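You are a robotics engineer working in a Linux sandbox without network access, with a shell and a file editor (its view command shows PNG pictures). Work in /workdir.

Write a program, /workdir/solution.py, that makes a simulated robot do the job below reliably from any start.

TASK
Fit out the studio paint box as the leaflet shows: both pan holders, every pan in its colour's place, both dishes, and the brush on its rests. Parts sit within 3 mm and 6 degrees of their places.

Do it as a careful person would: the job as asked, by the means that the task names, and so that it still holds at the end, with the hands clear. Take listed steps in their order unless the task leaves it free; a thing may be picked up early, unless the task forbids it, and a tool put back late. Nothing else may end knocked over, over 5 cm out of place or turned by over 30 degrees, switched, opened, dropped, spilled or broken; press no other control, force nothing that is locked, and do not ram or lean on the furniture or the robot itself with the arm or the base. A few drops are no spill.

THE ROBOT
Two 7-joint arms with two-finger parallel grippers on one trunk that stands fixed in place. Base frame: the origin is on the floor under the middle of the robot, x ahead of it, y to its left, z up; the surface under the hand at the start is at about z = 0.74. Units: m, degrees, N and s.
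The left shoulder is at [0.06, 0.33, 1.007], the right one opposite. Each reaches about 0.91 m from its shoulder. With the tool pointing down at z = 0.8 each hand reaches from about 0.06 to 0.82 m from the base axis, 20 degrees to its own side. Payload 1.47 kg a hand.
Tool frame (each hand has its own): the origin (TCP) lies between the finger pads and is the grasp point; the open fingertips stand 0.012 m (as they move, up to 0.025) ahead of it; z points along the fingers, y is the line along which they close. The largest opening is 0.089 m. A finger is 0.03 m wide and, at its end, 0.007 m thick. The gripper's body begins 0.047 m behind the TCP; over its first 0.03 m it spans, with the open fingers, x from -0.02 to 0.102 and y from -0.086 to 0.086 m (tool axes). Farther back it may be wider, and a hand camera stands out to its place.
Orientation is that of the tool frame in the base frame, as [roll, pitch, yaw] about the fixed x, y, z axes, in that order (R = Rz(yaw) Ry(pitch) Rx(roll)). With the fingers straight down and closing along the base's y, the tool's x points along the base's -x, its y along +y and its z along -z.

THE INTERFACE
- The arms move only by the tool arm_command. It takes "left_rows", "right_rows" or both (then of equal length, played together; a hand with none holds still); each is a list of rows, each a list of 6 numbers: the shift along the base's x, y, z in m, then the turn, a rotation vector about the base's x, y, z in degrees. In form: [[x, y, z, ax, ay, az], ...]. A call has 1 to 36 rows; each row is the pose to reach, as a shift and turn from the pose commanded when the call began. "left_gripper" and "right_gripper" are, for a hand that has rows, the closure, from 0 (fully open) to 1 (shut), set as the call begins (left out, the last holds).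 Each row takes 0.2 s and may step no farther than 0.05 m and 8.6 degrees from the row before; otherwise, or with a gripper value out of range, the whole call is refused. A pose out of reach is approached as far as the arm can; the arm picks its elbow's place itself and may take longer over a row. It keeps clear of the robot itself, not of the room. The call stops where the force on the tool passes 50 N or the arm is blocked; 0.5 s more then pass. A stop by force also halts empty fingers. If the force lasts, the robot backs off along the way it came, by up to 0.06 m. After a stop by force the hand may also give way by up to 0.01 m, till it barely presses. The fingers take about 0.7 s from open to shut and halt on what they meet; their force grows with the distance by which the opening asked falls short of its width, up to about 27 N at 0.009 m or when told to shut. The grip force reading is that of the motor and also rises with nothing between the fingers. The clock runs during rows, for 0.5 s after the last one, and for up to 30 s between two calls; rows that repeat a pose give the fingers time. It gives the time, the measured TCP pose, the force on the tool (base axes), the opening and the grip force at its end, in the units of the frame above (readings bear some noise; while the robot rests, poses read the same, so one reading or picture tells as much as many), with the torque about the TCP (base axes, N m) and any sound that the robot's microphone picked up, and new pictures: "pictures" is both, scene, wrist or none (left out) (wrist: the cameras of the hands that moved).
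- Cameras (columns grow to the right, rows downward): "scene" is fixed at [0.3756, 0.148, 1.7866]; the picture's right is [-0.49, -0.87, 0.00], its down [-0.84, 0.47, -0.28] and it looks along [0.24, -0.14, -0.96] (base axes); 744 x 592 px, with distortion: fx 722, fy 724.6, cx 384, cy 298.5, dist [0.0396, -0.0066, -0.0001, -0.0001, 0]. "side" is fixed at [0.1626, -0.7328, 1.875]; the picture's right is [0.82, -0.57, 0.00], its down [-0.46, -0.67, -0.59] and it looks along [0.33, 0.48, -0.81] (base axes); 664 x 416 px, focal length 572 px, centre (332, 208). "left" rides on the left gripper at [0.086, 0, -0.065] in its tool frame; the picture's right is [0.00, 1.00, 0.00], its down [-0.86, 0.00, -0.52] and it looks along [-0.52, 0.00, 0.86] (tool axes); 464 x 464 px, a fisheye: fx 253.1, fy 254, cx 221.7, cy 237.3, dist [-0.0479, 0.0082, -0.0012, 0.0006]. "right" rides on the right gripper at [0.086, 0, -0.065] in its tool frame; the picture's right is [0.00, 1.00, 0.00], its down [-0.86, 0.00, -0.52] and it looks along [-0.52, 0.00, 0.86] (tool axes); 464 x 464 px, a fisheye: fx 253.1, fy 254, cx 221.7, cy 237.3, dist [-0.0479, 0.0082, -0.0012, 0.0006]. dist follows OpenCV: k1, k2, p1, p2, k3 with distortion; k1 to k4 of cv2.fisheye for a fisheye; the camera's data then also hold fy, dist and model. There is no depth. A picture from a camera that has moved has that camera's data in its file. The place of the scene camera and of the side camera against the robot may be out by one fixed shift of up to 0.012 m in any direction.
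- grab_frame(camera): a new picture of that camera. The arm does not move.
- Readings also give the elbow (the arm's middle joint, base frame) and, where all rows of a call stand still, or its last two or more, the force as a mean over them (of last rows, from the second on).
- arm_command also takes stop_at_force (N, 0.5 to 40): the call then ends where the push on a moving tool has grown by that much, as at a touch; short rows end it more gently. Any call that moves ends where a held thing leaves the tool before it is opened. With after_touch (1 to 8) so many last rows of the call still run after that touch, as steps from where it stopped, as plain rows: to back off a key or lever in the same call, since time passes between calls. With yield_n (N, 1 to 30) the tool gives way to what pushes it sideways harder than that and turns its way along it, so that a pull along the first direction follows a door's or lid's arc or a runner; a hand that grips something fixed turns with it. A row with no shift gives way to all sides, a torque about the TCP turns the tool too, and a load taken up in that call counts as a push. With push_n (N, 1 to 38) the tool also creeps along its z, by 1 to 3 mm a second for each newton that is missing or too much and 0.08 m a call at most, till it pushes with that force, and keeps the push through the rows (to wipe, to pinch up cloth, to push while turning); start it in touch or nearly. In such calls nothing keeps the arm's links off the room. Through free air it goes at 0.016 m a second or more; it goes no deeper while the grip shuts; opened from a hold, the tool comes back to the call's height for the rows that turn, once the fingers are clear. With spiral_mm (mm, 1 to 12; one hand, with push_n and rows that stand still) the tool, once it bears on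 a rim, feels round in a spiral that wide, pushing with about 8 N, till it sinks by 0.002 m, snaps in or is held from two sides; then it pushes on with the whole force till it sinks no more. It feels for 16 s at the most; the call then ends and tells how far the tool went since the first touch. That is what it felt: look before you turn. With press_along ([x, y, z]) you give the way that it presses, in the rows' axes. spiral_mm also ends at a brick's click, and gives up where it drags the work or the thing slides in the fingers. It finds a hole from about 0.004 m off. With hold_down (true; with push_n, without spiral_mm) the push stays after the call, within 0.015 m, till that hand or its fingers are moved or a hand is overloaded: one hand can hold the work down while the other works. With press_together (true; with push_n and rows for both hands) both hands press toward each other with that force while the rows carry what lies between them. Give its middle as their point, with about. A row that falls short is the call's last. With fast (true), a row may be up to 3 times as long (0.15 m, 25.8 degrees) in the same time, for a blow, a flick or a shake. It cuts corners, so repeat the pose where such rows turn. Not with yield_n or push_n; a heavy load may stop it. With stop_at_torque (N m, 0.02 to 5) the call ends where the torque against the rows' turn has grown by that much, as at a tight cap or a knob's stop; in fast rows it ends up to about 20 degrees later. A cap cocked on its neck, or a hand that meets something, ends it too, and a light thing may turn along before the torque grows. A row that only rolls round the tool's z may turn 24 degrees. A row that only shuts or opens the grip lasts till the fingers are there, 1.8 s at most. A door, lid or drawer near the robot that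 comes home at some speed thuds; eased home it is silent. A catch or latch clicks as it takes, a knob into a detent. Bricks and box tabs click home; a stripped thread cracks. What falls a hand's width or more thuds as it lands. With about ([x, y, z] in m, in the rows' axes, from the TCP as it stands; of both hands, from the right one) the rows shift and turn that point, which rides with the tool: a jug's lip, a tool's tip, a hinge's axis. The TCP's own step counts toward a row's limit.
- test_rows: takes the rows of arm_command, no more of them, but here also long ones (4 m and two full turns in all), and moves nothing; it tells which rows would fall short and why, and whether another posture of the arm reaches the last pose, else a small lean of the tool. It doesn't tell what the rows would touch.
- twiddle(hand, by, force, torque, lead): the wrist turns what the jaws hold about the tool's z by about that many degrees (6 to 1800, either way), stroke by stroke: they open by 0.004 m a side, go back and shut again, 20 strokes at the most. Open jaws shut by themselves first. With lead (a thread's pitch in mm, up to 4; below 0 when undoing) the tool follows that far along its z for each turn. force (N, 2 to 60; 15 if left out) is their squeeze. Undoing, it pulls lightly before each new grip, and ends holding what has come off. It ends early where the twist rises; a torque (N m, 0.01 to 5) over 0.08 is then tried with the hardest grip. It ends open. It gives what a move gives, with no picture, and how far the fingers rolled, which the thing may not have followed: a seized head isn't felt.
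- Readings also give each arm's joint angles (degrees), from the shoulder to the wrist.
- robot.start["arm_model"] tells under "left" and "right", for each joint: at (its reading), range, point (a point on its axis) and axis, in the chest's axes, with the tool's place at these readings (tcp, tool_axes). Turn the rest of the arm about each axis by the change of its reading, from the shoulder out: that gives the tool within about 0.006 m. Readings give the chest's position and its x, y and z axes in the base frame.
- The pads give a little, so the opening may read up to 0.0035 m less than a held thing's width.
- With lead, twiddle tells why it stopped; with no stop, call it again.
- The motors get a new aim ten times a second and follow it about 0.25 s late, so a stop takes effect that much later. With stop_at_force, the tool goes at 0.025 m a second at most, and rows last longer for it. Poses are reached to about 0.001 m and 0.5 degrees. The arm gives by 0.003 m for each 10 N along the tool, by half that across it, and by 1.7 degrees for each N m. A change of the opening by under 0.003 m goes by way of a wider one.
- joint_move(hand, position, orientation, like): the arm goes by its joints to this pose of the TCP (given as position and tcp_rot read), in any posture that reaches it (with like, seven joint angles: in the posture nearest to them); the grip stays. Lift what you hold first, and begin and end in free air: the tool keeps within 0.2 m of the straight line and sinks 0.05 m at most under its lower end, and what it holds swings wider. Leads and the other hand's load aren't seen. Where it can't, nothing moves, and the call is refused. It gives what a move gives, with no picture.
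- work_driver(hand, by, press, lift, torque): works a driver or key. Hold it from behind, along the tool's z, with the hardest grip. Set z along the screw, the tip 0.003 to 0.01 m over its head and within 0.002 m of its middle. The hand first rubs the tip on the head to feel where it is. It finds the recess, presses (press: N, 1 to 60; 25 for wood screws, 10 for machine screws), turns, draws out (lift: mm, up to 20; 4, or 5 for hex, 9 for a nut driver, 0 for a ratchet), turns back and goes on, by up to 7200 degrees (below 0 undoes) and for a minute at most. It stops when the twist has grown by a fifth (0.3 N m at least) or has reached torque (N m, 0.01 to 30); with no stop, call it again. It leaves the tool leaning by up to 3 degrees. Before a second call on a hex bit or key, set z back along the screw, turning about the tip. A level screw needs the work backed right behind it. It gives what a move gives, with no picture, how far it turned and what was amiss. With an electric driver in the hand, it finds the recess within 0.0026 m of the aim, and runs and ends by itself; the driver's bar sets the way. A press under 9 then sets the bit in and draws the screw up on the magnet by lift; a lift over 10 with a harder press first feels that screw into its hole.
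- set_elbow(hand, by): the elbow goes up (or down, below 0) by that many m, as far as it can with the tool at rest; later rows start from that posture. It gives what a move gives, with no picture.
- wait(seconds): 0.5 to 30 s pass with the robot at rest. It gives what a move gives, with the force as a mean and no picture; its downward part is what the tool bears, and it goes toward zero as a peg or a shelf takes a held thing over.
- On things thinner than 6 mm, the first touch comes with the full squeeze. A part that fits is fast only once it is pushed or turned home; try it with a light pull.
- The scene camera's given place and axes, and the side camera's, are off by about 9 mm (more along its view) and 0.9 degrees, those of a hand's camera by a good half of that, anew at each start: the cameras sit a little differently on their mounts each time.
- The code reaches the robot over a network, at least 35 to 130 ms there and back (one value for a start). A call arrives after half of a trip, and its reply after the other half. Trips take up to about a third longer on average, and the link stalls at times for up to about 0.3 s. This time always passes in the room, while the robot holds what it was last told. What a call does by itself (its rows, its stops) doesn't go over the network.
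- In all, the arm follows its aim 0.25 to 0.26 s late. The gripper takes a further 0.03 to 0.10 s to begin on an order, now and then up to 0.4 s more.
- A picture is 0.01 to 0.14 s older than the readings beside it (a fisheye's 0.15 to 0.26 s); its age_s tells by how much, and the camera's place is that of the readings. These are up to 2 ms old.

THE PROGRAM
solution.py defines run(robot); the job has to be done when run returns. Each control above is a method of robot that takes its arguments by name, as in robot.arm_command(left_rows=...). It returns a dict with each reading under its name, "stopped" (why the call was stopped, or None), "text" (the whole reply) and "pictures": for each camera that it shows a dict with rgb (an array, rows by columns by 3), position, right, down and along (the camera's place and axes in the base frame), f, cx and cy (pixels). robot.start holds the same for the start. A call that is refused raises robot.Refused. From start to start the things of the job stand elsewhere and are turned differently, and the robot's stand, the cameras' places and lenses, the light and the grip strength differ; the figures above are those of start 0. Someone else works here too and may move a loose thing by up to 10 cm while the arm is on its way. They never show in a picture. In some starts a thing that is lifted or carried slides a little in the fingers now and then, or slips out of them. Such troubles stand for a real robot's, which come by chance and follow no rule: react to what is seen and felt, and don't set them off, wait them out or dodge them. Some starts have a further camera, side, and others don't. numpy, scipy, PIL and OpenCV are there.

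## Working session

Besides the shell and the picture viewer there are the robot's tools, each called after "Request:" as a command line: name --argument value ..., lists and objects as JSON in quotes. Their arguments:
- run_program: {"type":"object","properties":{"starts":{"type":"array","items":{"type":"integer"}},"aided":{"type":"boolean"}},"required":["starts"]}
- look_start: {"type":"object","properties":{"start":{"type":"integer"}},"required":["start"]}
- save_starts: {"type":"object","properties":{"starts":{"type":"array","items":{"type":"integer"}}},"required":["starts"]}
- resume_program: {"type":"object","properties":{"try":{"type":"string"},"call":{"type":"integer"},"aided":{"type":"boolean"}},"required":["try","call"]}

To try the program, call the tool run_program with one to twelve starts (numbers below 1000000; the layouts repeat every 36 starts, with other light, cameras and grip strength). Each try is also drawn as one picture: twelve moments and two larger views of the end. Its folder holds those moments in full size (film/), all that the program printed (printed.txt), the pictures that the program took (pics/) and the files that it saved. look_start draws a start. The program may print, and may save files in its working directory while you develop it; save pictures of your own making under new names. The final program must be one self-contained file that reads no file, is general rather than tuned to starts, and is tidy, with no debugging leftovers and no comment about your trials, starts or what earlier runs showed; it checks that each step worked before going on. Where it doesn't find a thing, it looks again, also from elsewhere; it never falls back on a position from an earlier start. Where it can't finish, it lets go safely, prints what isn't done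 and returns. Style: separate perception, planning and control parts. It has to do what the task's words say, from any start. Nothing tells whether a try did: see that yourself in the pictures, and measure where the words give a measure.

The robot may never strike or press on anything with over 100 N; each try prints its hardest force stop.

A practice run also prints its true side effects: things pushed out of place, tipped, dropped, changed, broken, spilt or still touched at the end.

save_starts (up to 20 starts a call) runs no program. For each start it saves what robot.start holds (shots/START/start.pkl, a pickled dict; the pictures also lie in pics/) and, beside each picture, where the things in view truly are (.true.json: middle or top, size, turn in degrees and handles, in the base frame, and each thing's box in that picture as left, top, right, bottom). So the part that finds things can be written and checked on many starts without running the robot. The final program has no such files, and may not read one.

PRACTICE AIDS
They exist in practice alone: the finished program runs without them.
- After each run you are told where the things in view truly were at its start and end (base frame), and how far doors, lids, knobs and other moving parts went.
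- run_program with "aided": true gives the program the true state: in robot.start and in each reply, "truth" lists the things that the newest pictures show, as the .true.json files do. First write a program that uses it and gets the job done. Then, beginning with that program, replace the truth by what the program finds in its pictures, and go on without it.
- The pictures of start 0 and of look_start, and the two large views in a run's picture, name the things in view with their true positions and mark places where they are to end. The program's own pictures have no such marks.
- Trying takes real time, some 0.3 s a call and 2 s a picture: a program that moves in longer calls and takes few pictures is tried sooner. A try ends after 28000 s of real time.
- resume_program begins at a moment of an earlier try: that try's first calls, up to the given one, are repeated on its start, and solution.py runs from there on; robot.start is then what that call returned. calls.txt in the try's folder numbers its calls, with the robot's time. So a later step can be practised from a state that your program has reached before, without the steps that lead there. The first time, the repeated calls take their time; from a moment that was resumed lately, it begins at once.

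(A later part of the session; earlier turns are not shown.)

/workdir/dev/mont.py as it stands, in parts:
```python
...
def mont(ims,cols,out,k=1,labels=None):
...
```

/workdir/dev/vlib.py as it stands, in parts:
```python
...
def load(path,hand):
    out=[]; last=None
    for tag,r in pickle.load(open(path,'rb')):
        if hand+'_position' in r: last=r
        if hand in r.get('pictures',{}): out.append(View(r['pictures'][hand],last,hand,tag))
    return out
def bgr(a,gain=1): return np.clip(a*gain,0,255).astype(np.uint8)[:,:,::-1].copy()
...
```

```bash
cd /workdir; ls; cat src/00_head.py; cat src/30_reach.py
```

```text
dev
pics
runs
shots
solution.py
src
start0
v
"""Fit out the studio paint box as its leaflet shows.

The file has five parts: the known shapes, perception (pictures to poses), planning (poses to
grasps and paths), control (paths to robot calls) and the job itself. Lengths are in metres and
angles in degrees; a pose is a 4 x 4 matrix, or a stack of them.
"""
import itertools
from dataclasses import dataclass, field

import cv2
import numpy as np
from scipy.optimize import linear_sum_assignment
from scipy.spatial.transform import Rotation

MM = 1e-3
UP = np.array([0.0, 0.0, 1.0])
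SIDES = ("left", "right")


# ----------------------------------------------------------------------------------------------
# Geometry
# ----------------------------------------------------------------------------------------------

def unit(v):
    v = np.asarray(v, float)
    return v / (np.linalg.norm(v, axis=-1, keepdims=True) + 1e-12)


def dot(a, b):
    return np.sum(a * b, axis=-1)


def wrap(angle, period=360.0):
    return (angle + period / 2) % period - period / 2


def pose(position=(0, 0, 0), turn=(0, 0, 0)):
    """The pose with this position and this rotation vector; both may be stacked."""
    position, turn = np.broadcast_arrays(np.asarray(position, float), np.asarray(turn, float))
    out = np.zeros(position.shape[:-1] + (4, 4))
    matrices = Rotation.from_rotvec(np.radians(turn).reshape(-1, 3)).as_matrix()
    out[..., :3, :3] = matrices.reshape(turn.shape + (3,))
    out[..., :3, 3] = position
    out[..., 3, 3] = 1
    return out


def spin(axis, angle):
    """A turn about the x, y or z axis (0, 1, 2)."""
    return pose(turn=np.multiply.outer(angle, np.eye(3)[axis]))


def level(x, y, z, yaw=0.0):
    return pose(np.stack(np.broadcast_arrays(x, y, z), -1), np.multiply.outer(yaw, UP))


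def inverse(frame):
    return np.linalg.inv(frame)


def origin(frame):
    return frame[..., :3, 3]


def turn_of(frame):
    """The rotation vector of a pose."""
    vectors = Rotation.from_matrix(frame[..., :3, :3].reshape(-1, 3, 3)).as_rotvec()
    return np.degrees(vectors).reshape(frame.shape[:-2] + (3,))


def yaw_of(frame):
    return np.degrees(np.arctan2(frame[..., 1, 0], frame[..., 0, 0]))


def lean_of(frame):
    """How far a pose's z axis is from upright."""
    return np.degrees(np.arccos(np.clip(frame[..., 2, 2], -1, 1)))


def rotate(frame, vectors):
    return vectors @ np.swapaxes(frame[..., :3, :3], -1, -2)


def transform(frame, points):
    return rotate(frame, points) + frame[..., None, :3, 3]


def nudge(frame, shift=(0, 0, 0), turn=(0, 0, 0)):
    """A pose shifted, and turned about its own origin, along the base's axes."""
    out = pose(turn=turn) @ frame
    position = origin(frame) + np.asarray(shift, float)
    out = np.broadcast_to(out, np.broadcast_shapes(out.shape, position.shape[:-1] + (4, 4))).copy()
    out[..., :3, 3] = position
    return out


def turn_between(a, b):
    """The shortest rotation vector that takes the unit vector a to b."""
    axis = np.cross(a, b)
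    return unit(axis) * np.degrees(np.arctan2(np.linalg.norm(axis, axis=-1), dot(a, b)))[..., None]


def grid(*values):
    """One flat array per argument, together running through every combination."""
    return [g.ravel() for g in np.meshgrid(*values, indexing="ij")]


CORNERS = np.array(list(itertools.product((-1.0, 1.0), repeat=3)))


class Solids:
    """A set of oriented blocks, for tests of clearance and of sight."""

    def __init__(self, frames=(), halves=()):
        self.frames = np.asarray(frames, float).reshape(-1, 4, 4)
        self.halves = np.asarray(halves, float).reshape(-1, 3)

    @classmethod
    def spanning(cls, *spans):
        """Blocks along the axes, each given as x0, x1, y0, y1, z0, z1 in mm."""
        spans = np.array(spans, float).reshape(-1, 3, 2) * MM
        return cls(pose(spans.mean(2)), np.ptp(spans, axis=2) / 2)

    @classmethod
    def join(cls, sets):
        sets = [cls()] + list(sets)
        return cls(np.concatenate([s.frames for s in sets]), np.concatenate([s.halves for s in sets]))

    def __len__(self):
        return len(self.halves)

    def at(self, frame):
        return Solids(frame @ self.frames, self.halves)

    def grown(self, margin):
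        return Solids(self.frames, np.maximum(self.halves + margin, 1e-5))

    def corners(self):
        return transform(self.frames, CORNERS * self.halves[:, None])

    def _local(self, points):
        return (points[..., None, :, :] - origin(self.frames)[:, None]) @ self.frames[:, :3, :3]

    def distances(self, points):
        """From each block (rows) to each point (columns)."""
        outside = np.abs(self._local(np.reshape(points, (-1, 3)))) - self.halves[:, None]
        return np.linalg.norm(np.maximum(outside, 0), axis=-1)

    def near(self, points, radius):
        keep = self.distances(points).min(1, initial=np.inf) < radius
        return Solids(self.frames[keep], self.halves[keep])

    def hide(self, eye, points):
        """Which points lie behind or inside a block, seen from the eye."""
        start = self._local(eye[None])
        span = self._local(points) - start + 1e-12
        a, b = (-self.halves[:, None] - start) / span, (self.halves[:, None] - start) / span
        enter, leave = np.minimum(a, b).max(-1), np.maximum(a, b).min(-1)
        return np.any((enter < leave) & (enter < 1) & (leave > 0), axis=0)

    def clearance(self, movers, frames, limit=20 * MM):
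        """The least gap to the blocks `movers` at each of these poses (below 0: overlap)."""
        placed = (frames.reshape(-1, 1, 4, 4) @ movers.frames).reshape(-1, 4, 4)
        halves = np.tile(movers.halves, (len(placed) // len(movers), 1))
        close = self.distances(origin(placed)) < np.linalg.norm(halves, axis=1) + limit
        i, j = np.nonzero(close)
        gaps = np.full(len(placed), limit)
        np.minimum.at(gaps, j, block_gaps(self.frames[i], self.halves[i], placed[j], halves[j]))
        return gaps.reshape(frames.shape[:-2] + (len(movers),)).min(-1)


def block_gaps(frames_a, halves_a, frames_b, halves_b):
    """The widest gap along any separating axis, for pairs of blocks."""
    to_a = np.swapaxes(frames_a[:, :3, :3], 1, 2)
    turn = to_a @ frames_b[:, :3, :3]
    shift = (to_a @ (origin(frames_b) - origin(frames_a))[..., None])[..., 0]
    own, other = np.broadcast_to(np.eye(3), turn.shape), np.swapaxes(turn, 1, 2)
    crossed = np.cross(own[:, :, None], other[:, None]).reshape(-1, 9, 3)
    axes = np.concatenate([own, other, crossed], 1)
    length = np.linalg.norm(axes, axis=2)
    gaps = (np.abs(dot(axes, shift[:, None])) - dot(np.abs(axes), halves_a[:, None])
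            - dot(np.abs(axes @ turn), halves_b[:, None]))
    return np.where(length > 0.05, gaps / np.maximum(length, 0.05), -np.inf).max(1, initial=-np.inf)


# ----------------------------------------------------------------------------------------------
# Planning: what the arms can reach
# ----------------------------------------------------------------------------------------------

def tool_pose(position, yaw, tilt=0.0):
    """Fingers down; yaw 0 has the camera on the robot's side, and a tilt over 0 raises it."""
    return pose(position) @ spin(2, yaw) @ spin(1, 180.0 + np.asarray(tilt))


class Reach:
    """One arm with its elbow up: which tool poses suit it, and how it turns between them."""

    STRETCH_MARGIN = 10 * MM
    NEAREST_WRIST = 0.2
    LEAST_BEND = 14.0
    MOST_TWIST = 138.0

    def __init__(self, model, chest):
        points, axes = np.array(model["point"]) + chest, np.array(model["axis"])
        along = np.array(model["tool_axes"])[2]
        self.shoulder = points[1]
        self.upper = np.linalg.norm(points[3] - points[1])
        self.fore = np.linalg.norm(points[5] - points[3])
        self.skew = np.arccos(abs(unit(points[5] - points[3]) @ axes[4]))
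        to_tool = model["tcp"] + chest - points[5]
        self.length = to_tool @ along
        self.offset = np.linalg.norm(to_tool - self.length * along)
        self.signs = np.sign(axes[0][2]), -np.sign(axes[6] @ along)

    def bearing(self, position):
        d = position - self.shoulder
        return np.degrees(np.arctan2(d[..., 1], d[..., 0]))

    def posture(self, tools):
        """The wrist's place and distance from the shoulder, its bend, and the last joint's twist."""
        along = tools[..., :3, 2]
        back = origin(tools) - self.length * along
        forearm = unit((origin(tools) - self.shoulder) * [1, 1, 0]) + UP * 0.5
        for _ in range(5):
            outward = unit(forearm - along * dot(forearm, along)[..., None])
            wrist = back - self.offset * outward
            d = wrist - self.shoulder
            span = np.linalg.norm(d, axis=-1)
            cosine = (span ** 2 + self.fore ** 2 - self.upper ** 2) / (2 * span * self.fore)
            slope = np.arcsin(d[..., 2] / span) - np.arccos(np.clip(cosine, -1, 1)) - self.skew
            forearm = unit(d * [1, 1, 0]) * np.cos(slope)[..., None] + UP * np.sin(slope)[..., None]
        bend = np.degrees(np.arccos(np.clip(dot(forearm, along), -1, 1)))
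        upward = unit(d * [1, 1, 0]) * -np.sin(slope)[..., None] + UP * np.cos(slope)[..., None]
        bend = np.where(dot(along, upward) < 0, bend, -bend)
        x = tools[..., :3, 0]
        twist = np.degrees(np.arctan2(dot(np.cross(x, outward), along), dot(x, outward)))
        return wrist, span, bend, twist

    def strain(self, tools):
        """0 for an easy pose, about 1 near a limit, and infinite beyond it."""
        wrist, span, bend, twist = self.posture(tools)
        slack = np.stack([(self.upper + self.fore - self.STRETCH_MARGIN - span) / 0.015,
                          (span - self.NEAREST_WRIST) / 0.04,
                          (bend - self.LEAST_BEND) / 12,
                          (self.MOST_TWIST - np.abs(twist)) / 30,
                          (wrist[..., 2] - origin(tools)[..., 2] - 0.07) / 0.04])
        return np.where(slack.min(0) < 0, np.inf, np.sum(np.maximum(1 - slack, 0) ** 2, 0))

    def _coordinates(self, tool):
        tilt = turn_between(-UP, tool[:3, 2])
        yaw = yaw_of(pose(turn=-tilt) @ tool)
        return np.r_[origin(tool), tilt, wrap(yaw - self.bearing(origin(tool)))]

    def between(self, start, goal):
        """Closely spaced poses on a straight line, turning the way that the last joint allows."""
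        a, b = self._coordinates(start), self._coordinates(goal)
        count = 2 + int(max(np.linalg.norm(b[:3] - a[:3]) / 0.008, np.abs(b[3:] - a[3:]).max() / 3))
        c = np.linspace(a, b, count)
        yaw = c[:, 6] + self.bearing(c[:, :3]) + 180
        return nudge(tool_pose(c[:, :3], yaw), turn=c[:, 3:6])

    def joints_like(self, tool):
        """Rough joint angles of the elbow-up posture at a pose."""
        _, _, bend, twist = self.posture(tool)
        return [float(v) for v in (self.signs[0] * self.bearing(origin(tool)), 0, 0, 110, 0, bend,
                                   self.signs[1] * twist)]
```

```bash
cd /workdir; cat dev/vlib.py; cat dev/xlib.py; cat dev/x3.py; cat dev/mont.py; ls dev runs runs/006_start3
```

```text
import numpy as np, cv2, pickle
from scipy.spatial.transform import Rotation as Rot
from scipy.optimize import least_squares
def rv(v): return Rot.from_rotvec(v).as_matrix()
def Rz(d): return Rot.from_euler('z',d,degrees=True).as_matrix()
class View:
    def __init__(s,pic,rep=None,hand=None,tag=''):
        s.rgb=pic['rgb']; s.img=s.rgb.astype(np.float32); s.tag=tag; s.hand=hand
        R=np.array([pic['right'],pic['down'],pic['along']]).T; u,_,vt=np.linalg.svd(R); s.R0=u@vt; s.p0=np.array(pic['position'])
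        s.R,s.p=s.R0,s.p0
        s.f=np.array([pic['f'],pic.get('fy',pic['f'])]); s.c=np.array([pic['cx'],pic['cy']]); s.k=np.array(pic.get('dist',[0]*5)); s.fish=pic.get('model')=='fisheye'
        if rep is not None and hand+'_position' in rep:
            s.tp=np.array(rep[hand+'_position']); s.tR=Rot.from_euler('xyz',rep[hand+'_tcp_rot'],degrees=True).as_matrix(); s.w=rep[hand+'_gripper_width']
    def corr(s,d):
        s.R=s.R0@rv(d[3:6]); s.p=s.p0+s.R0@d[:3]
    def proj(s,P):
        q=(np.asarray(P)-s.p)@s.R; r=np.hypot(q[...,0],q[...,1])+1e-12
        if s.fish:
            t=np.arctan2(r,q[...,2]); t2=t*t; k=s.k
            g=t*(1+t2*(k[0]+t2*(k[1]+t2*(k[2]+t2*k[3]))))/r
        else:
            r2=(r/q[...,2])**2; g=(1+r2*(s.k[0]+r2*s.k[1]))/q[...,2]
        return q[...,:2]*g[...,None]*s.f+s.c
    def ray(s,uv):
        m=(np.asarray(uv,float)-s.c)/s.f; d=np.hypot(m[...,0],m[...,1])+1e-12; t=d.copy(); k=s.k
        for _ in range(8):
            t2=t*t; t=d/(1+t2*(k[0]+t2*(k[1]+t2*(k[2]+t2*k[3]))))
        return np.concatenate([m*(np.sin(t)/d)[...,None],np.cos(t)[...,None]],-1)@s.R.T
    def hit(s,uv,z):
        d=s.ray(uv); return s.p+d*((z-s.p[2])/d[...,2])[...,None]
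    def sample(s,uv,cubic=False):
        uv=np.asarray(uv,np.float32); return cv2.remap(s.img,uv[...,0],uv[...,1],cv2.INTER_CUBIC if cubic else cv2.INTER_LINEAR)
    def plane(s,o,ex,ey,nx,ny,res):
        a,b=np.meshgrid((np.arange(nx)-nx/2+.5)*res,(np.arange(ny)-ny/2+.5)*res)
        return s.sample(s.proj(np.array(o)+a[...,None]*np.array(ex)-b[...,None]*np.array(ey)),True)
def load(path,hand):
    out=[]; last=None
    for tag,r in pickle.load(open(path,'rb')):
        if hand+'_position' in r: last=r
        if hand in r.get('pictures',{}): out.append(View(r['pictures'][hand],last,hand,tag))
    return out
def bgr(a,gain=1): return np.clip(a*gain,0,255).astype(np.uint8)[:,:,::-1].copy()
def seg(a,b,n,m=0.08):
    t=np.linspace(m,1-m,n)[:,None]; a,b=np.array(a,float),np.array(b,float); return a+(b-a)*t,np.tile((b-a)/np.linalg.norm(b-a),(n,1))
def cat(l): return np.vstack([a for a,b in l]),np.vstack([b for a,b in l])
def search(v,P,T,rng,pol=None):
    uv=v.proj(P); t=v.proj(P+T*1e-4)-uv; t/=np.linalg.norm(t,axis=1)[:,None]; n=np.c_[-t[:,1],t[:,0]]
    s=np.arange(-rng-1,rng+1.01,0.25)
    prof=sum(v.sample(uv[:,None]+n[:,None]*s[None,:,None]+t[:,None]*k,True) for k in(-1.5,-0.5,0.5,1.5))/4
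    g=np.linalg.norm(prof[:,4:]-prof[:,:-4],axis=2); sc=s[2:-2]
    i=np.argmax(g[:,1:-1]*np.exp(-0.5*(sc[1:-1]/(rng*1.2))**2),1)+1; r=np.arange(len(P))
    a,b,c=g[r,i-1],g[r,i],g[r,i+1]; off=sc[i]+0.25*np.clip(0.5*(a-c)/(a-2*b+c-1e-9),-1,1)
    ok=(uv[:,1]<275)|((uv[:,1]<370)&(abs(uv[:,0]-v.c[0])<60)); ok&=(uv.min(1)>6)&(uv.max(1)<457)&(np.linalg.norm(uv-v.c,axis=1)<245)&(b>4)&(i>1)&(i<len(sc)-2)
    return uv+n*off[:,None],n,ok,b
def search2(v,P,T,N,rng,sign=1):
    """N: 3D direction toward the darker side"""
    uv=v.proj(P); t=v.proj(P+T*1e-4)-uv; t/=np.linalg.norm(t,axis=1)[:,None]; n=np.c_[-t[:,1],t[:,0]]
    n*=np.sign(np.sum(n*(v.proj(P+N*1e-4)-uv),1))[:,None]
    s=np.arange(-rng-1,rng+1.01,0.25)
    prof=(sum(v.sample(uv[:,None]+n[:,None]*s[None,:,None]+t[:,None]*k,True) for k in(-1.5,-0.5,0.5,1.5))/4).mean(2)
    g=-(prof[:,4:]-prof[:,:-4])*np.reshape(sign,(-1,1)); sc=s[2:-2]
    i=np.argmax(g[:,1:-1]*np.exp(-0.5*(sc[1:-1]/(rng*1.2))**2),1)+1; r=np.arange(len(P))
    a,b,c=g[r,i-1],g[r,i],g[r,i+1]; off=sc[i]+0.25*np.clip(0.5*(a-c)/(a-2*b+c-1e-9),-1,1)
    ok=(uv[:,1]<275)|((uv[:,1]<370)&(abs(uv[:,0]-v.c[0])<60)); ok&=(uv.min(1)>6)&(uv.max(1)<457)&(np.linalg.norm(uv-v.c,axis=1)<245)&(b>3)&(i>1)&(i<len(sc)-2)
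    return uv+n*off[:,None],n,ok,b
def rect(cx,cy,w,h,z,nx,ny,m=0.08):
    c=[(cx-w/2,cy-h/2,z),(cx+w/2,cy-h/2,z),(cx+w/2,cy+h/2,z),(cx-w/2,cy+h/2,z)]
    P,T=cat([seg(c[i],c[(i+1)%4],(nx,ny)[i%2],m) for i in range(4)]); return P,T,np.c_[-T[:,1],T[:,0],T[:,2]]
def circ(cx,cy,r,z,n):
    a=np.arange(n)*2*np.pi/n; u=np.c_[np.cos(a),np.sin(a),0*a]; return np.array([cx,cy,z])+r*u,np.c_[-u[:,1],u[:,0],0*a],-u
def fit(V,model,x0,rngs,cal=None,fixed=()):
    """model(d)-> list of (P,T,N,sign,vis) in world mm; N inward normal; vis 1: only where N faces camera, -1 away, 0 all"""
    keys=[k for k in x0 if k not in fixed]; d=dict(x0)
    def geo(d):
        m=model(d); return [np.vstack([e[i] for e in m]) for i in range(3)]+[np.concatenate([np.full(len(e[0]),e[i]) for e in m]) for i in(3,4)]
    def setcal(d):
        for v in V: v.corr(np.r_[[d['c'+k]*1e-3 for k in 'xyz'],np.radians([d['r'+k] for k in 'xyz'])] if cal is None else cal)
    for rng in rngs:
        P,T,N,S,Vi=geo(d); setcal(d); obs=[]
        for v in V:
            q,n,ok,b=search2(v,P*1e-3,T,N,rng,S); w=v.p-P*1e-3; f=np.sum(w*N,1)/np.linalg.norm(w,axis=1)
            ok&=(Vi==0)|((Vi>0)&(f>0.3))|((Vi<0)&(f<-0.02)); obs.append((q,n,ok))
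        def res(x,sep=False):
            d.update(zip(keys,x)); P=geo(d)[0]*1e-3; setcal(d)
            o=[np.sum((v.proj(P)-q)*n,1)[ok] for v,(q,n,ok) in zip(V,obs)]
            return o if sep else np.concatenate(o)
        x=least_squares(res,[d[k] for k in keys],loss='cauchy',f_scale=0.3).x; r=res(x,True)
    print({k:round(float(v),2) for k,v in d.items()}); print([(len(e),round(float(np.median(abs(e))*1.48),2)) for e in r if len(e)])
    return d
def place(m,o,yaw):
    R=Rz(yaw); return [(e[0]@R.T+o,e[1]@R.T,e[2]@R.T)+tuple(e[3:]) for e in m]
import numpy as np, pickle, time
from scipy.spatial.transform import Rotation as Rot
def Rz(d): return Rot.from_euler('z',d,degrees=True).as_matrix()
def Ry(d): return Rot.from_euler('y',d,degrees=True).as_matrix()
def Rx(d): return Rot.from_euler('x',d,degrees=True).as_matrix()
DOWN=np.diag([-1.,1.,-1.])
def tool(yaw=0,tilt=0,roll=0):
    # tilt>0 raises the camera
    return Rz(yaw)@DOWN@Ry(tilt)@Rx(roll)
class X:
    def __init__(s,robot):
        s.r=robot; s.last=robot.start; s.log=[('start',robot.start)]
    def pose(s,h):
        return np.array(s.last[h+'_position']),Rot.from_euler('xyz',s.last[h+'_tcp_rot'],degrees=True).as_matrix()
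    def rec(s,tag,rep):
        s.last=rep; s.log.append((tag,rep)); return rep
    def go(s,h,p,R=None,grip=None,pic=None,tag='',step=0.04,hold=0,**kw):
        p0,R0=s.pose(h)
        if R is None: R=R0
        d=np.array(p)-p0; rv=np.degrees(Rot.from_matrix(R@R0.T).as_rotvec())
        n=int(max(1,np.ceil(np.linalg.norm(d)/step),np.ceil(np.linalg.norm(rv)/8)))
        rows=[[float(v) for v in np.r_[d,rv]*(i+1)/n] for i in range(n)]
        rows+= [rows[-1]]*hold
        a={h+'_rows':rows}; a.update(kw)
        if grip is not None: a[h+'_gripper']=grip
        if pic: a['pictures']=pic
        t=time.time()
        rep=s.rec(tag,s.r.arm_command(**a))
        p1,R1=s.pose(h)
        print(tag,h,'err',np.round((p1-p)*1000,1),np.round(np.degrees(Rot.from_matrix(R1@R.T).as_rotvec()),2),'q',rep[h+'_joint angles'],'w',rep[h+'_gripper_width'],'F',rep[h+'_ft_force'],rep['stopped'],'t',rep['time_s'],'%.1fs'%(time.time()-t))
        return rep
    def snap(s,cam,tag=''):
        t=time.time(); rep=s.r.grab_frame(camera=cam); s.log.append((tag,rep)); return rep
    def save(s): pickle.dump(s.log,open('log.pkl','wb'))
SH={'left':np.array([0.06,0.33,1.007]),'right':np.array([0.06,-0.33,1.007])}
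def az(h,p): return np.degrees(np.arctan2(p[1]-SH[h][1],p[0]-SH[h][0]))
def jm(x,h,p,yaw,tilt=0,tag='jm'):
    R=tool(yaw,tilt); a=az(h,p); q7=(-180-a+yaw+180)%360-180
    like=[-a if h=='left' else a,0,0,100,0,80,q7]
    rep=x.rec(tag,x.r.joint_move(hand=h,position=[float(v) for v in p],orientation=[float(v) for v in Rot.from_matrix(R).as_euler('xyz',degrees=True)],like=[float(v) for v in like]))
    print(tag,h,np.round((np.array(rep[h+'_position'])-p)*1000,1),rep[h+'_joint angles'],rep['time_s'],rep['stopped'])
def view(x,h,tag,target,yaw,tilt,dist,pic='wrist',roll=0):
    R=tool(yaw,tilt,roll)
    al=R@np.array([-0.52,0,0.86]); cam=np.array(target)-al*dist
    p=cam-R@np.array([0.086,0,-0.065])
    x.go(h,p,R,pic=pic,tag=tag,hold=1)
def ext(w): return float(np.interp(w,[0,.018,.0305,.0445,.062,.089],[.0244,.0255,.025,.0236,.0206,.0125]))
def clo(w): return float(np.interp(w,[0,.0179,.0305,.0445,.062,.089],[1,.8,.65,.5,.3,0]))
def fine(x,h,p,R,tag='fine',n=3,**k):
    for i in range(n):
        if np.linalg.norm(x.pose(h)[0]-p)<0.0004: break
        x.go(h,p,R,tag=tag)
    if k: x.go(h,x.pose(h)[0],None,tag=tag,**k)
def run(robot):
    x=X(robot)
    x.go('right',[0.35,-0.45,1.05],tool(0),tag='park')
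    view(x,'left','leaf0',[0.86,0.05,0.87],0,-25,0.33)
    view(x,'left','leaf1',[0.83,-0.08,0.82],0,-25,0.22)
    view(x,'left','leaf2',[0.83,-0.11,0.81],0,-25,0.16); x.snap('left','leaf2b')
    view(x,'left','leaf3',[0.86,0.12,0.85],15,-20,0.25)
    view(x,'left','leaf4',[0.83,-0.06,0.80],10,-15,0.19); x.snap('left','leaf4b')
    x.go('left',[0.45,0.2,0.98],tool(0),tag='back')
    jm(x,'right',np.array([0.3,-0.5,0.98]),180)
    jm(x,'left',np.array([0.5,0.05,0.93]),150)
    B=np.array([0.57,0.0,0.758])
    def cal(h,y0):
        for i,(yaw,tilt,d) in enumerate([(0,0,0.2),(70,5,0.2),(100,20,0.18),(0,-15,0.2),(-70,5,0.2),(-100,20,0.18)]):
            view(x,h,'tmp',B,y0+yaw,tilt,d,pic=None); x.go(h,x.pose(h)[0],None,pic='wrist',tag='box%d'%i)
    cal('left',150)
    view(x,'left','tmp',B,180,10,0.16,pic=None)
    for d in [(0,0,0),(2,0,0),(0,2,0),(0,0,-2),(-2,0,0),(0,-2,0),(0,0,2),(0,0,-10),(0,0,10),(0,0,0)]:
        x.rec('small',robot.arm_command(left_rows=[[v/1000 for v in d]+[0,0,0]]*2,pictures='wrist'))
    def xfer(h,tag,a,ya,top,w,depth,b,yb,floor,extra=0.012):
        e=ext(w); z=top-depth+e
        x.go(h,[a[0],a[1],z+0.05],tool(ya),grip=clo(w+extra),tag=tag+' hover',pic='wrist',hold=2)
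        x.go(h,[a[0],a[1],z+0.002],tool(ya),tag=tag+' down',step=0.015); fine(x,h,np.array([a[0],a[1],z]),tool(ya),tag=tag+' fine')
        x.go(h,x.pose(h)[0],None,grip=1,tag=tag+' shut',pic='wrist')
        x.go(h,[a[0],a[1],z+0.04],tool(ya),tag=tag+' lift',step=0.015,pic='wrist',hold=1)
        x.go(h,[b[0],b[1],floor+e+0.04],tool(yb),tag=tag+' carry',step=0.03,pic='wrist',hold=1)
        x.go(h,[b[0],b[1],floor+e+0.008],tool(yb),tag=tag+' low',step=0.015); fine(x,h,np.array([b[0],b[1],floor+e+0.008]),tool(yb),tag=tag+' fine',pic='wrist')
        x.go(h,[b[0],b[1],floor+e-0.004],tool(yb),tag=tag+' in',step=0.002,stop_at_force=3,pic='wrist')
        print('   tip z',x.last[h+'_position'][2]-e)
        x.go(h,x.pose(h)[0],None,grip=clo(w+0.008),tag=tag+' open',pic='wrist')
        x.go(h,[b[0],b[1],floor+e+0.05],tool(yb),tag=tag+' up',step=0.02,pic='wrist',hold=1)
    x.go('left',[0.6,0.26,0.86],tool(90),tag='way')
    xfer('left','FH',(0.678,0.262),90,0.766,0.038,0.004,(0.626,0.0),90,0.758)
    xfer('left','HH',(0.740,0.262),90,0.766,0.027,0.004,(0.575,0.0),90,0.758)
    T={t['name']:t for t in robot.start['truth']}
    for n,i in [('red full pan',2),('pink full pan',3)]:
        t=T[n]; ya=(t['yaw']-90)%180+90
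        xfer('left',n,t['centre'],ya,t['foot_top_z'][1],0.030,0.005,(0.626,(3-i)*0.02657),90,0.762)
    x.go('left',[0.5,0.3,0.9],tool(150),tag='way',grip=0)
    x.go('left',[0.35,0.5,0.95],tool(180),tag='park')
    x.go('right',[0.5,-0.1,0.93],tool(210),tag='way')
    cal('right',210)
    x.go('right',[0.6,-0.2,0.88],tool(200),tag='way')
    for n,i in [('green half pan',3),('teal half pan',4)][::-1]:
        t=T[n]; ya=(t['yaw']-100)%180+100
        if t['centre'][0]<0.76: xfer('right',n,t['centre'],ya,t['foot_top_z'][1],0.019,0.005,(0.575,(3.5-i)*0.02325),270,0.762)
    D=np.array([0.735,-0.24,0.76])
    for i,(o,yaw,tilt,d) in enumerate([((0,0),270,0,0.16),((0,0.03),270,20,0.14),((0,-0.03),270,-10,0.16),((0,0),180,20,0.17),((0,0),90,10,0.15),((0,0.03),90,-10,0.16),((0,0),50,0,0.17)]):
        view(x,'right','tmp',D+[o[0],o[1],0],yaw,tilt,d,pic=None); x.go('right',x.pose('right')[0],None,pic='wrist',tag='brush%d'%i,grip=0)
    D=np.array([0.55,-0.25,0.76])
    for i,(o,yaw,tilt,d) in enumerate([((0,0),90,0,0.16),((0,0),140,-15,0.17),((0,0),200,20,0.14),((0,0),270,-10,0.16),((0,0),270,25,0.14)]):
        view(x,'right','tmp',D+[o[0],o[1],0],yaw,tilt,d,pic=None); x.go('right',x.pose('right')[0],None,pic='wrist',tag='dish%d'%i)
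    x.save()
import sys,cv2,numpy as np
def mont(ims,cols,out,k=1,labels=None):
    ims=[cv2.resize(i,None,fx=k,fy=k,interpolation=cv2.INTER_CUBIC) if k!=1 else i.copy() for i in ims]
    H=max(i.shape[0] for i in ims);W=max(i.shape[1] for i in ims)
    rows=(len(ims)+cols-1)//cols
    c=np.zeros((rows*H,cols*W,3),np.uint8)
    for n,i in enumerate(ims):
        if i.ndim==2: i=cv2.cvtColor(i,cv2.COLOR_GRAY2BGR)
        y,x=n//cols*H,n%cols*W; c[y:y+i.shape[0],x:x+i.shape[1]]=i
        if labels: cv2.putText(c,str(labels[n]),(x+4,y+16),0,0.55,(0,255,255),1,cv2.LINE_AA)
    cv2.imwrite(out,c)
if __name__=='__main__':
    out,cols,k=sys.argv[1],int(sys.argv[2]),float(sys.argv[3]); fs=sys.argv[4:]
    mont([cv2.imread(f) for f in fs],cols,out,k,[f.split('/')[-1][:-4] for f in fs])
dev:
cal5L.npy
cal6L.npy
cal6R.npy
m1.py
m2.py
m3.py
m4.py
m5.py
m6.py
m7.py
mont.py
t_reach.py
vlib.py
x1.py
x2.py
x3.py
xlib.py

runs:
003_start19
004_start0
005_start1
006_start3

runs/006_start3:
calls.txt
film
film.png
log.pkl
pics
printed.txt
solution.py
```

View /workdir/start0/pics/000_scene.png

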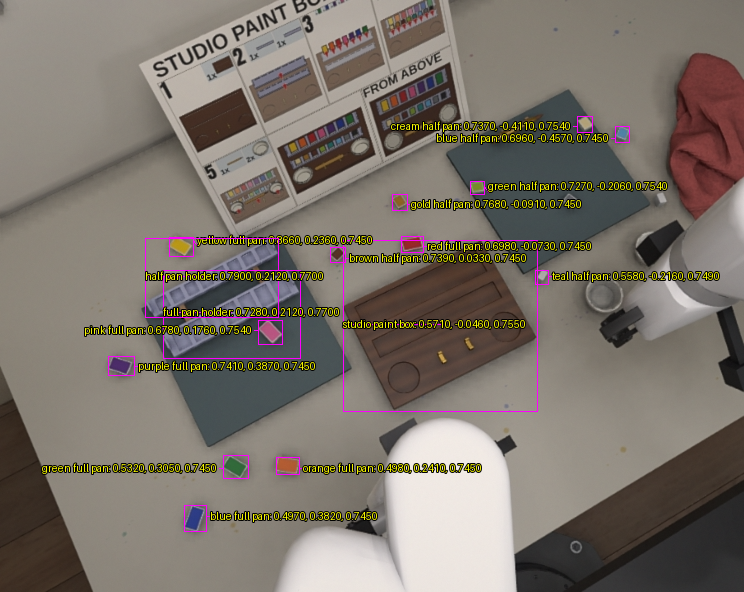

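```bash
cd /workdir; python3 - <<'E'
import sys; sys.path.insert(0,'dev')
from vlib import *; from mont import mont
for run,h in (('006_start3','left'),('006_start3','right'),('005_start1','left'),('005_start1','right'),('004_start0','left'),('004_start0','right')):
    V=load('runs/%s/log.pkl'%run,h); print(run,h,[v.tag for v in V])
V=load('runs/006_start3/log.pkl','left')
s=[v for v in V if v.tag in('leaf0','box0','box2','FH hover','FH shut','HH carry','HH up','red full pan hover','red full pan lift','red full pan fine','pink full pan carry','pink full pan up')]
mont([bgr(v.img) for v in s],4,'v/a.png',1,[v.tag for v in s])
E
cat shots/8/pics/000_scene.true.json | head -c 3000; python3 -c "
import pickle
s=pickle.load(open('/workdir/shots/8/start.pkl','rb'))
print([k for k in s]); print({k:v for k,v in s['pictures']['left'].items() if k!='rgb'}); print({k:v for k,v in s['pictures']['scene'].items() if k!='rgb'})"
```

```text
006_start3 left ['start', 'leaf0', 'leaf1', 'leaf2', 'leaf2b', 'leaf3', 'leaf4', 'leaf4b', 'box0', 'box1', 'box2', 'box3', 'box4', 'box5', 'small', 'small', 'small', 'small', 'small', 'small', 'small', 'small', 'small', 'small', 'FH hover', 'FH shut', 'FH lift', 'FH carry', 'FH fine', 'FH in', 'FH open', 'FH up', 'HH hover', 'HH shut', 'HH lift', 'HH carry', 'HH fine', 'HH in', 'HH open', 'HH up', 'red full pan hover', 'red full pan shut', 'red full pan lift', 'red full pan carry', 'red full pan fine', 'red full pan in', 'red full pan open', 'red full pan up', 'pink full pan hover', 'pink full pan shut', 'pink full pan lift', 'pink full pan carry', 'pink full pan fine', 'pink full pan in', 'pink full pan open', 'pink full pan up']
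006_start3 right ['start', 'box0', 'box1', 'box2', 'box3', 'box4', 'box5', 'teal half pan hover', 'teal half pan shut', 'teal half pan lift', 'teal half pan carry', 'teal half pan fine', 'teal half pan in', 'teal half pan open', 'teal half pan up', 'brush0', 'brush1', 'brush2', 'brush3', 'brush4', 'brush5', 'brush6', 'dish0', 'dish1', 'dish2', 'dish3', 'dish4']
005_start1 left ['start', 'box0', 'box1', 'box2', 'box3', 'box4', 'box5', 'box6', 'box7', 'box8', 'boxn0', 'boxn1', 'boxn2', 'g0.00', 'g0.30', 'g0.50', 'g0.65', 'g0.80', 'g1.00', 'h0', 'h1', 'h2', 'h3', 'h4']
005_start1 right ['start', 'grip0', 'grip1', 'grip2', 'grip3', 'grip4', 'd0', 'd1', 'd2', 'd3', 'd4', 'd5']
004_start0 left ['start', 'box0', 'box1', 'box2', 'box3', 'box4', 'box5', 'box6', 'up', 'hold0', 'hold1', 'hold2', 'leaf', '']
004_start0 right ['start']
{"time_s": 0.0, "things": [{"name": "studio paint box", "centre": [0.571, 0.104, 0.755], "size": [0.232, 0.168, 0.03], "yaw": -98.0, "tilt": 0, "foot_top_z": [0.74, 0.77], "box": [400, 219, 522, 323]}, {"name": "full pan holder", "centre": [0.678, 0.362, 0.77], "size": [0.2, 0.038, 0.022], "yaw": -90.0, "tilt": 0, "foot_top_z": [0.759, 0.781], "box": [462, 133, 506, 201]}, {"name": "yellow full pan", "centre": [0.721, 0.15, 0.745], "size": [0.019, 0.03, 0.01], "yaw": 116.0, "tilt": 0, "foot_top_z": [0.74, 0.75], "box": [528, 234, 549, 251]}, {"name": "orange full pan", "centre": [0.606, 0.334, 0.754], "size": [0.019, 0.03, 0.01], "yaw": 150.0, "tilt": 0, "foot_top_z": [0.749, 0.759], "box": [438, 180, 453, 191]}, {"name": "red full pan", "centre": [0.704, 0.215, 0.745], "size": [0.019, 0.03, 0.01], "yaw": -79.0, "tilt": 0, "foot_top_z": [0.74, 0.75], "box": [506, 214, 528, 228]}, {"name": "pink full pan", "centre": [0.454, 0.356, 0.745], "size": [0.019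, 0.03, 0.01], "yaw": 129.0, "tilt": 0, "foot_top_z": [0.74, 0.75], "box": [351, 182, 367, 196]}, {"name": "purple full pan", "centre": [0.69, 0.486, 0.751], "size": [0.019, 0.03, 0.01], "yaw": -23.0, "tilt": 22, "foot_top_z": [0.739, 0.762]}, {"name": "blue full pan", "centre": [0.433, 0.537, 0.745], "size": [0.019, 0.03, 0.01], "yaw": -36.0, "tilt": 0, "foot_top_z": [0.74, 0.75], "box": [331, 135, 347, 147]}, {"name": "green full pan", "centre": [0.617, 0.494, 0.749], "size": [0.019, 0.03, 0.01], "yaw": 102.0, "tilt": 90, "foot_top_z": [0.74, 0.759]}, {"name": "half pan holder", "centre": [0.74, 0.362, 0.77], "size": [0.2, 0.027, 0.022], "yaw": -90.0, "tilt": 0, "foot_top_z": [0.759, 0.781], "box": [491, 130, 538, 197]}, {"name": "cream half pan", "centre": [0.794, -0.17, 0.745], "size": [0.016, 0.019, 0.01], "yaw": 16.0, "tilt": 0, "foot_top_z": [0.74, 0.75], "box": [663, 376, 684, 394]}, {"name": "gold half pan", "centre": [0.648, -0.221, 0.754], "size": [0.016, 0.019, 0.01], "yaw": -34.0, "tilt": 0, "foot_top_z": [0.749, 0.759], "box": [571, 416, 588, 436]}, {"name": "brown half pan", "centre": [0.402, -0.307, 0.745], "size": [0.016, 0.019, 0.01], "yaw": 131.0, "tilt": 0, "foot_top_z": [0.74, 0.75], "box": [378, 511, 400, 535]}, {"name": "green half pan", "centre": [0.647, -0.269, 0.754], "size": [0.016, 0.019, 0.01], "yaw": 84.0, "tilt": 0, "foot_top_z": [0.749, 0.759], "box": [584, 451, 605, 467]}, {"name": "teal half pan", "centre": [0.617, -0.074, 0.754], "size": [0.016, 0.019, 0.01], "yaw": 98.0, "tilt": 0, "foot_top_z": [0.749, 0.759], "box": [509, 335, 527, 350]}, {"name": "blue half pan", "centre": [0.484, -0.285, 0.745], "size": [0.016, 0.019, 0.01], "yaw": 11.0, "tilt": 0, "foot_top_z": [0.74, 0.75], "box": [448, 484, 468, 506]}]}['stopped', 'text', 'time_s',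 'left_position', 'left_tcp_rot', 'left_ft_force', 'left_moment', 'left_gripper_width', 'left_finger_force', 'left_joint angles', 'left_elbow', 'right_position', 'right_tcp_rot', 'right_ft_force', 'right_moment', 'right_gripper_width', 'right_finger_force', 'right_joint angles', 'right_elbow', 'chest position', 'chest axes', 'pictures', 'arm_model']
{'position': array([0.3224, 0.2164, 1.0865]), 'right': array([-6.e-04,  1.e+00,  9.e-04]), 'down': array([8.563e-01, 1.000e-04, 5.164e-01]), 'along': array([ 0.5164,  0.0012, -0.8563]), 'f': 253.1, 'cx': 221.7, 'cy': 237.3, 'fy': 254.0, 'dist': array([-0.0479,  0.0082, -0.0012,  0.0006]), 'model': 'fisheye', 'age_s': 0.165}
{'position': array([ 0.3433, -0.6952,  1.4249]), 'right': array([ 0.9894, -0.1452,  0.    ]), 'down': array([-0.0952, -0.6487, -0.7551]), 'along': array([ 0.1096,  0.7471, -0.6556]), 'f': 676.5, 'cx': 384.0, 'cy': 298.5, 'fy': 679.0, 'dist': array([ 0.0396, -0.0066, -0.0001, -0.0001,  0.    ]), 'model': 'radial', 'age_s': 0.047}
```

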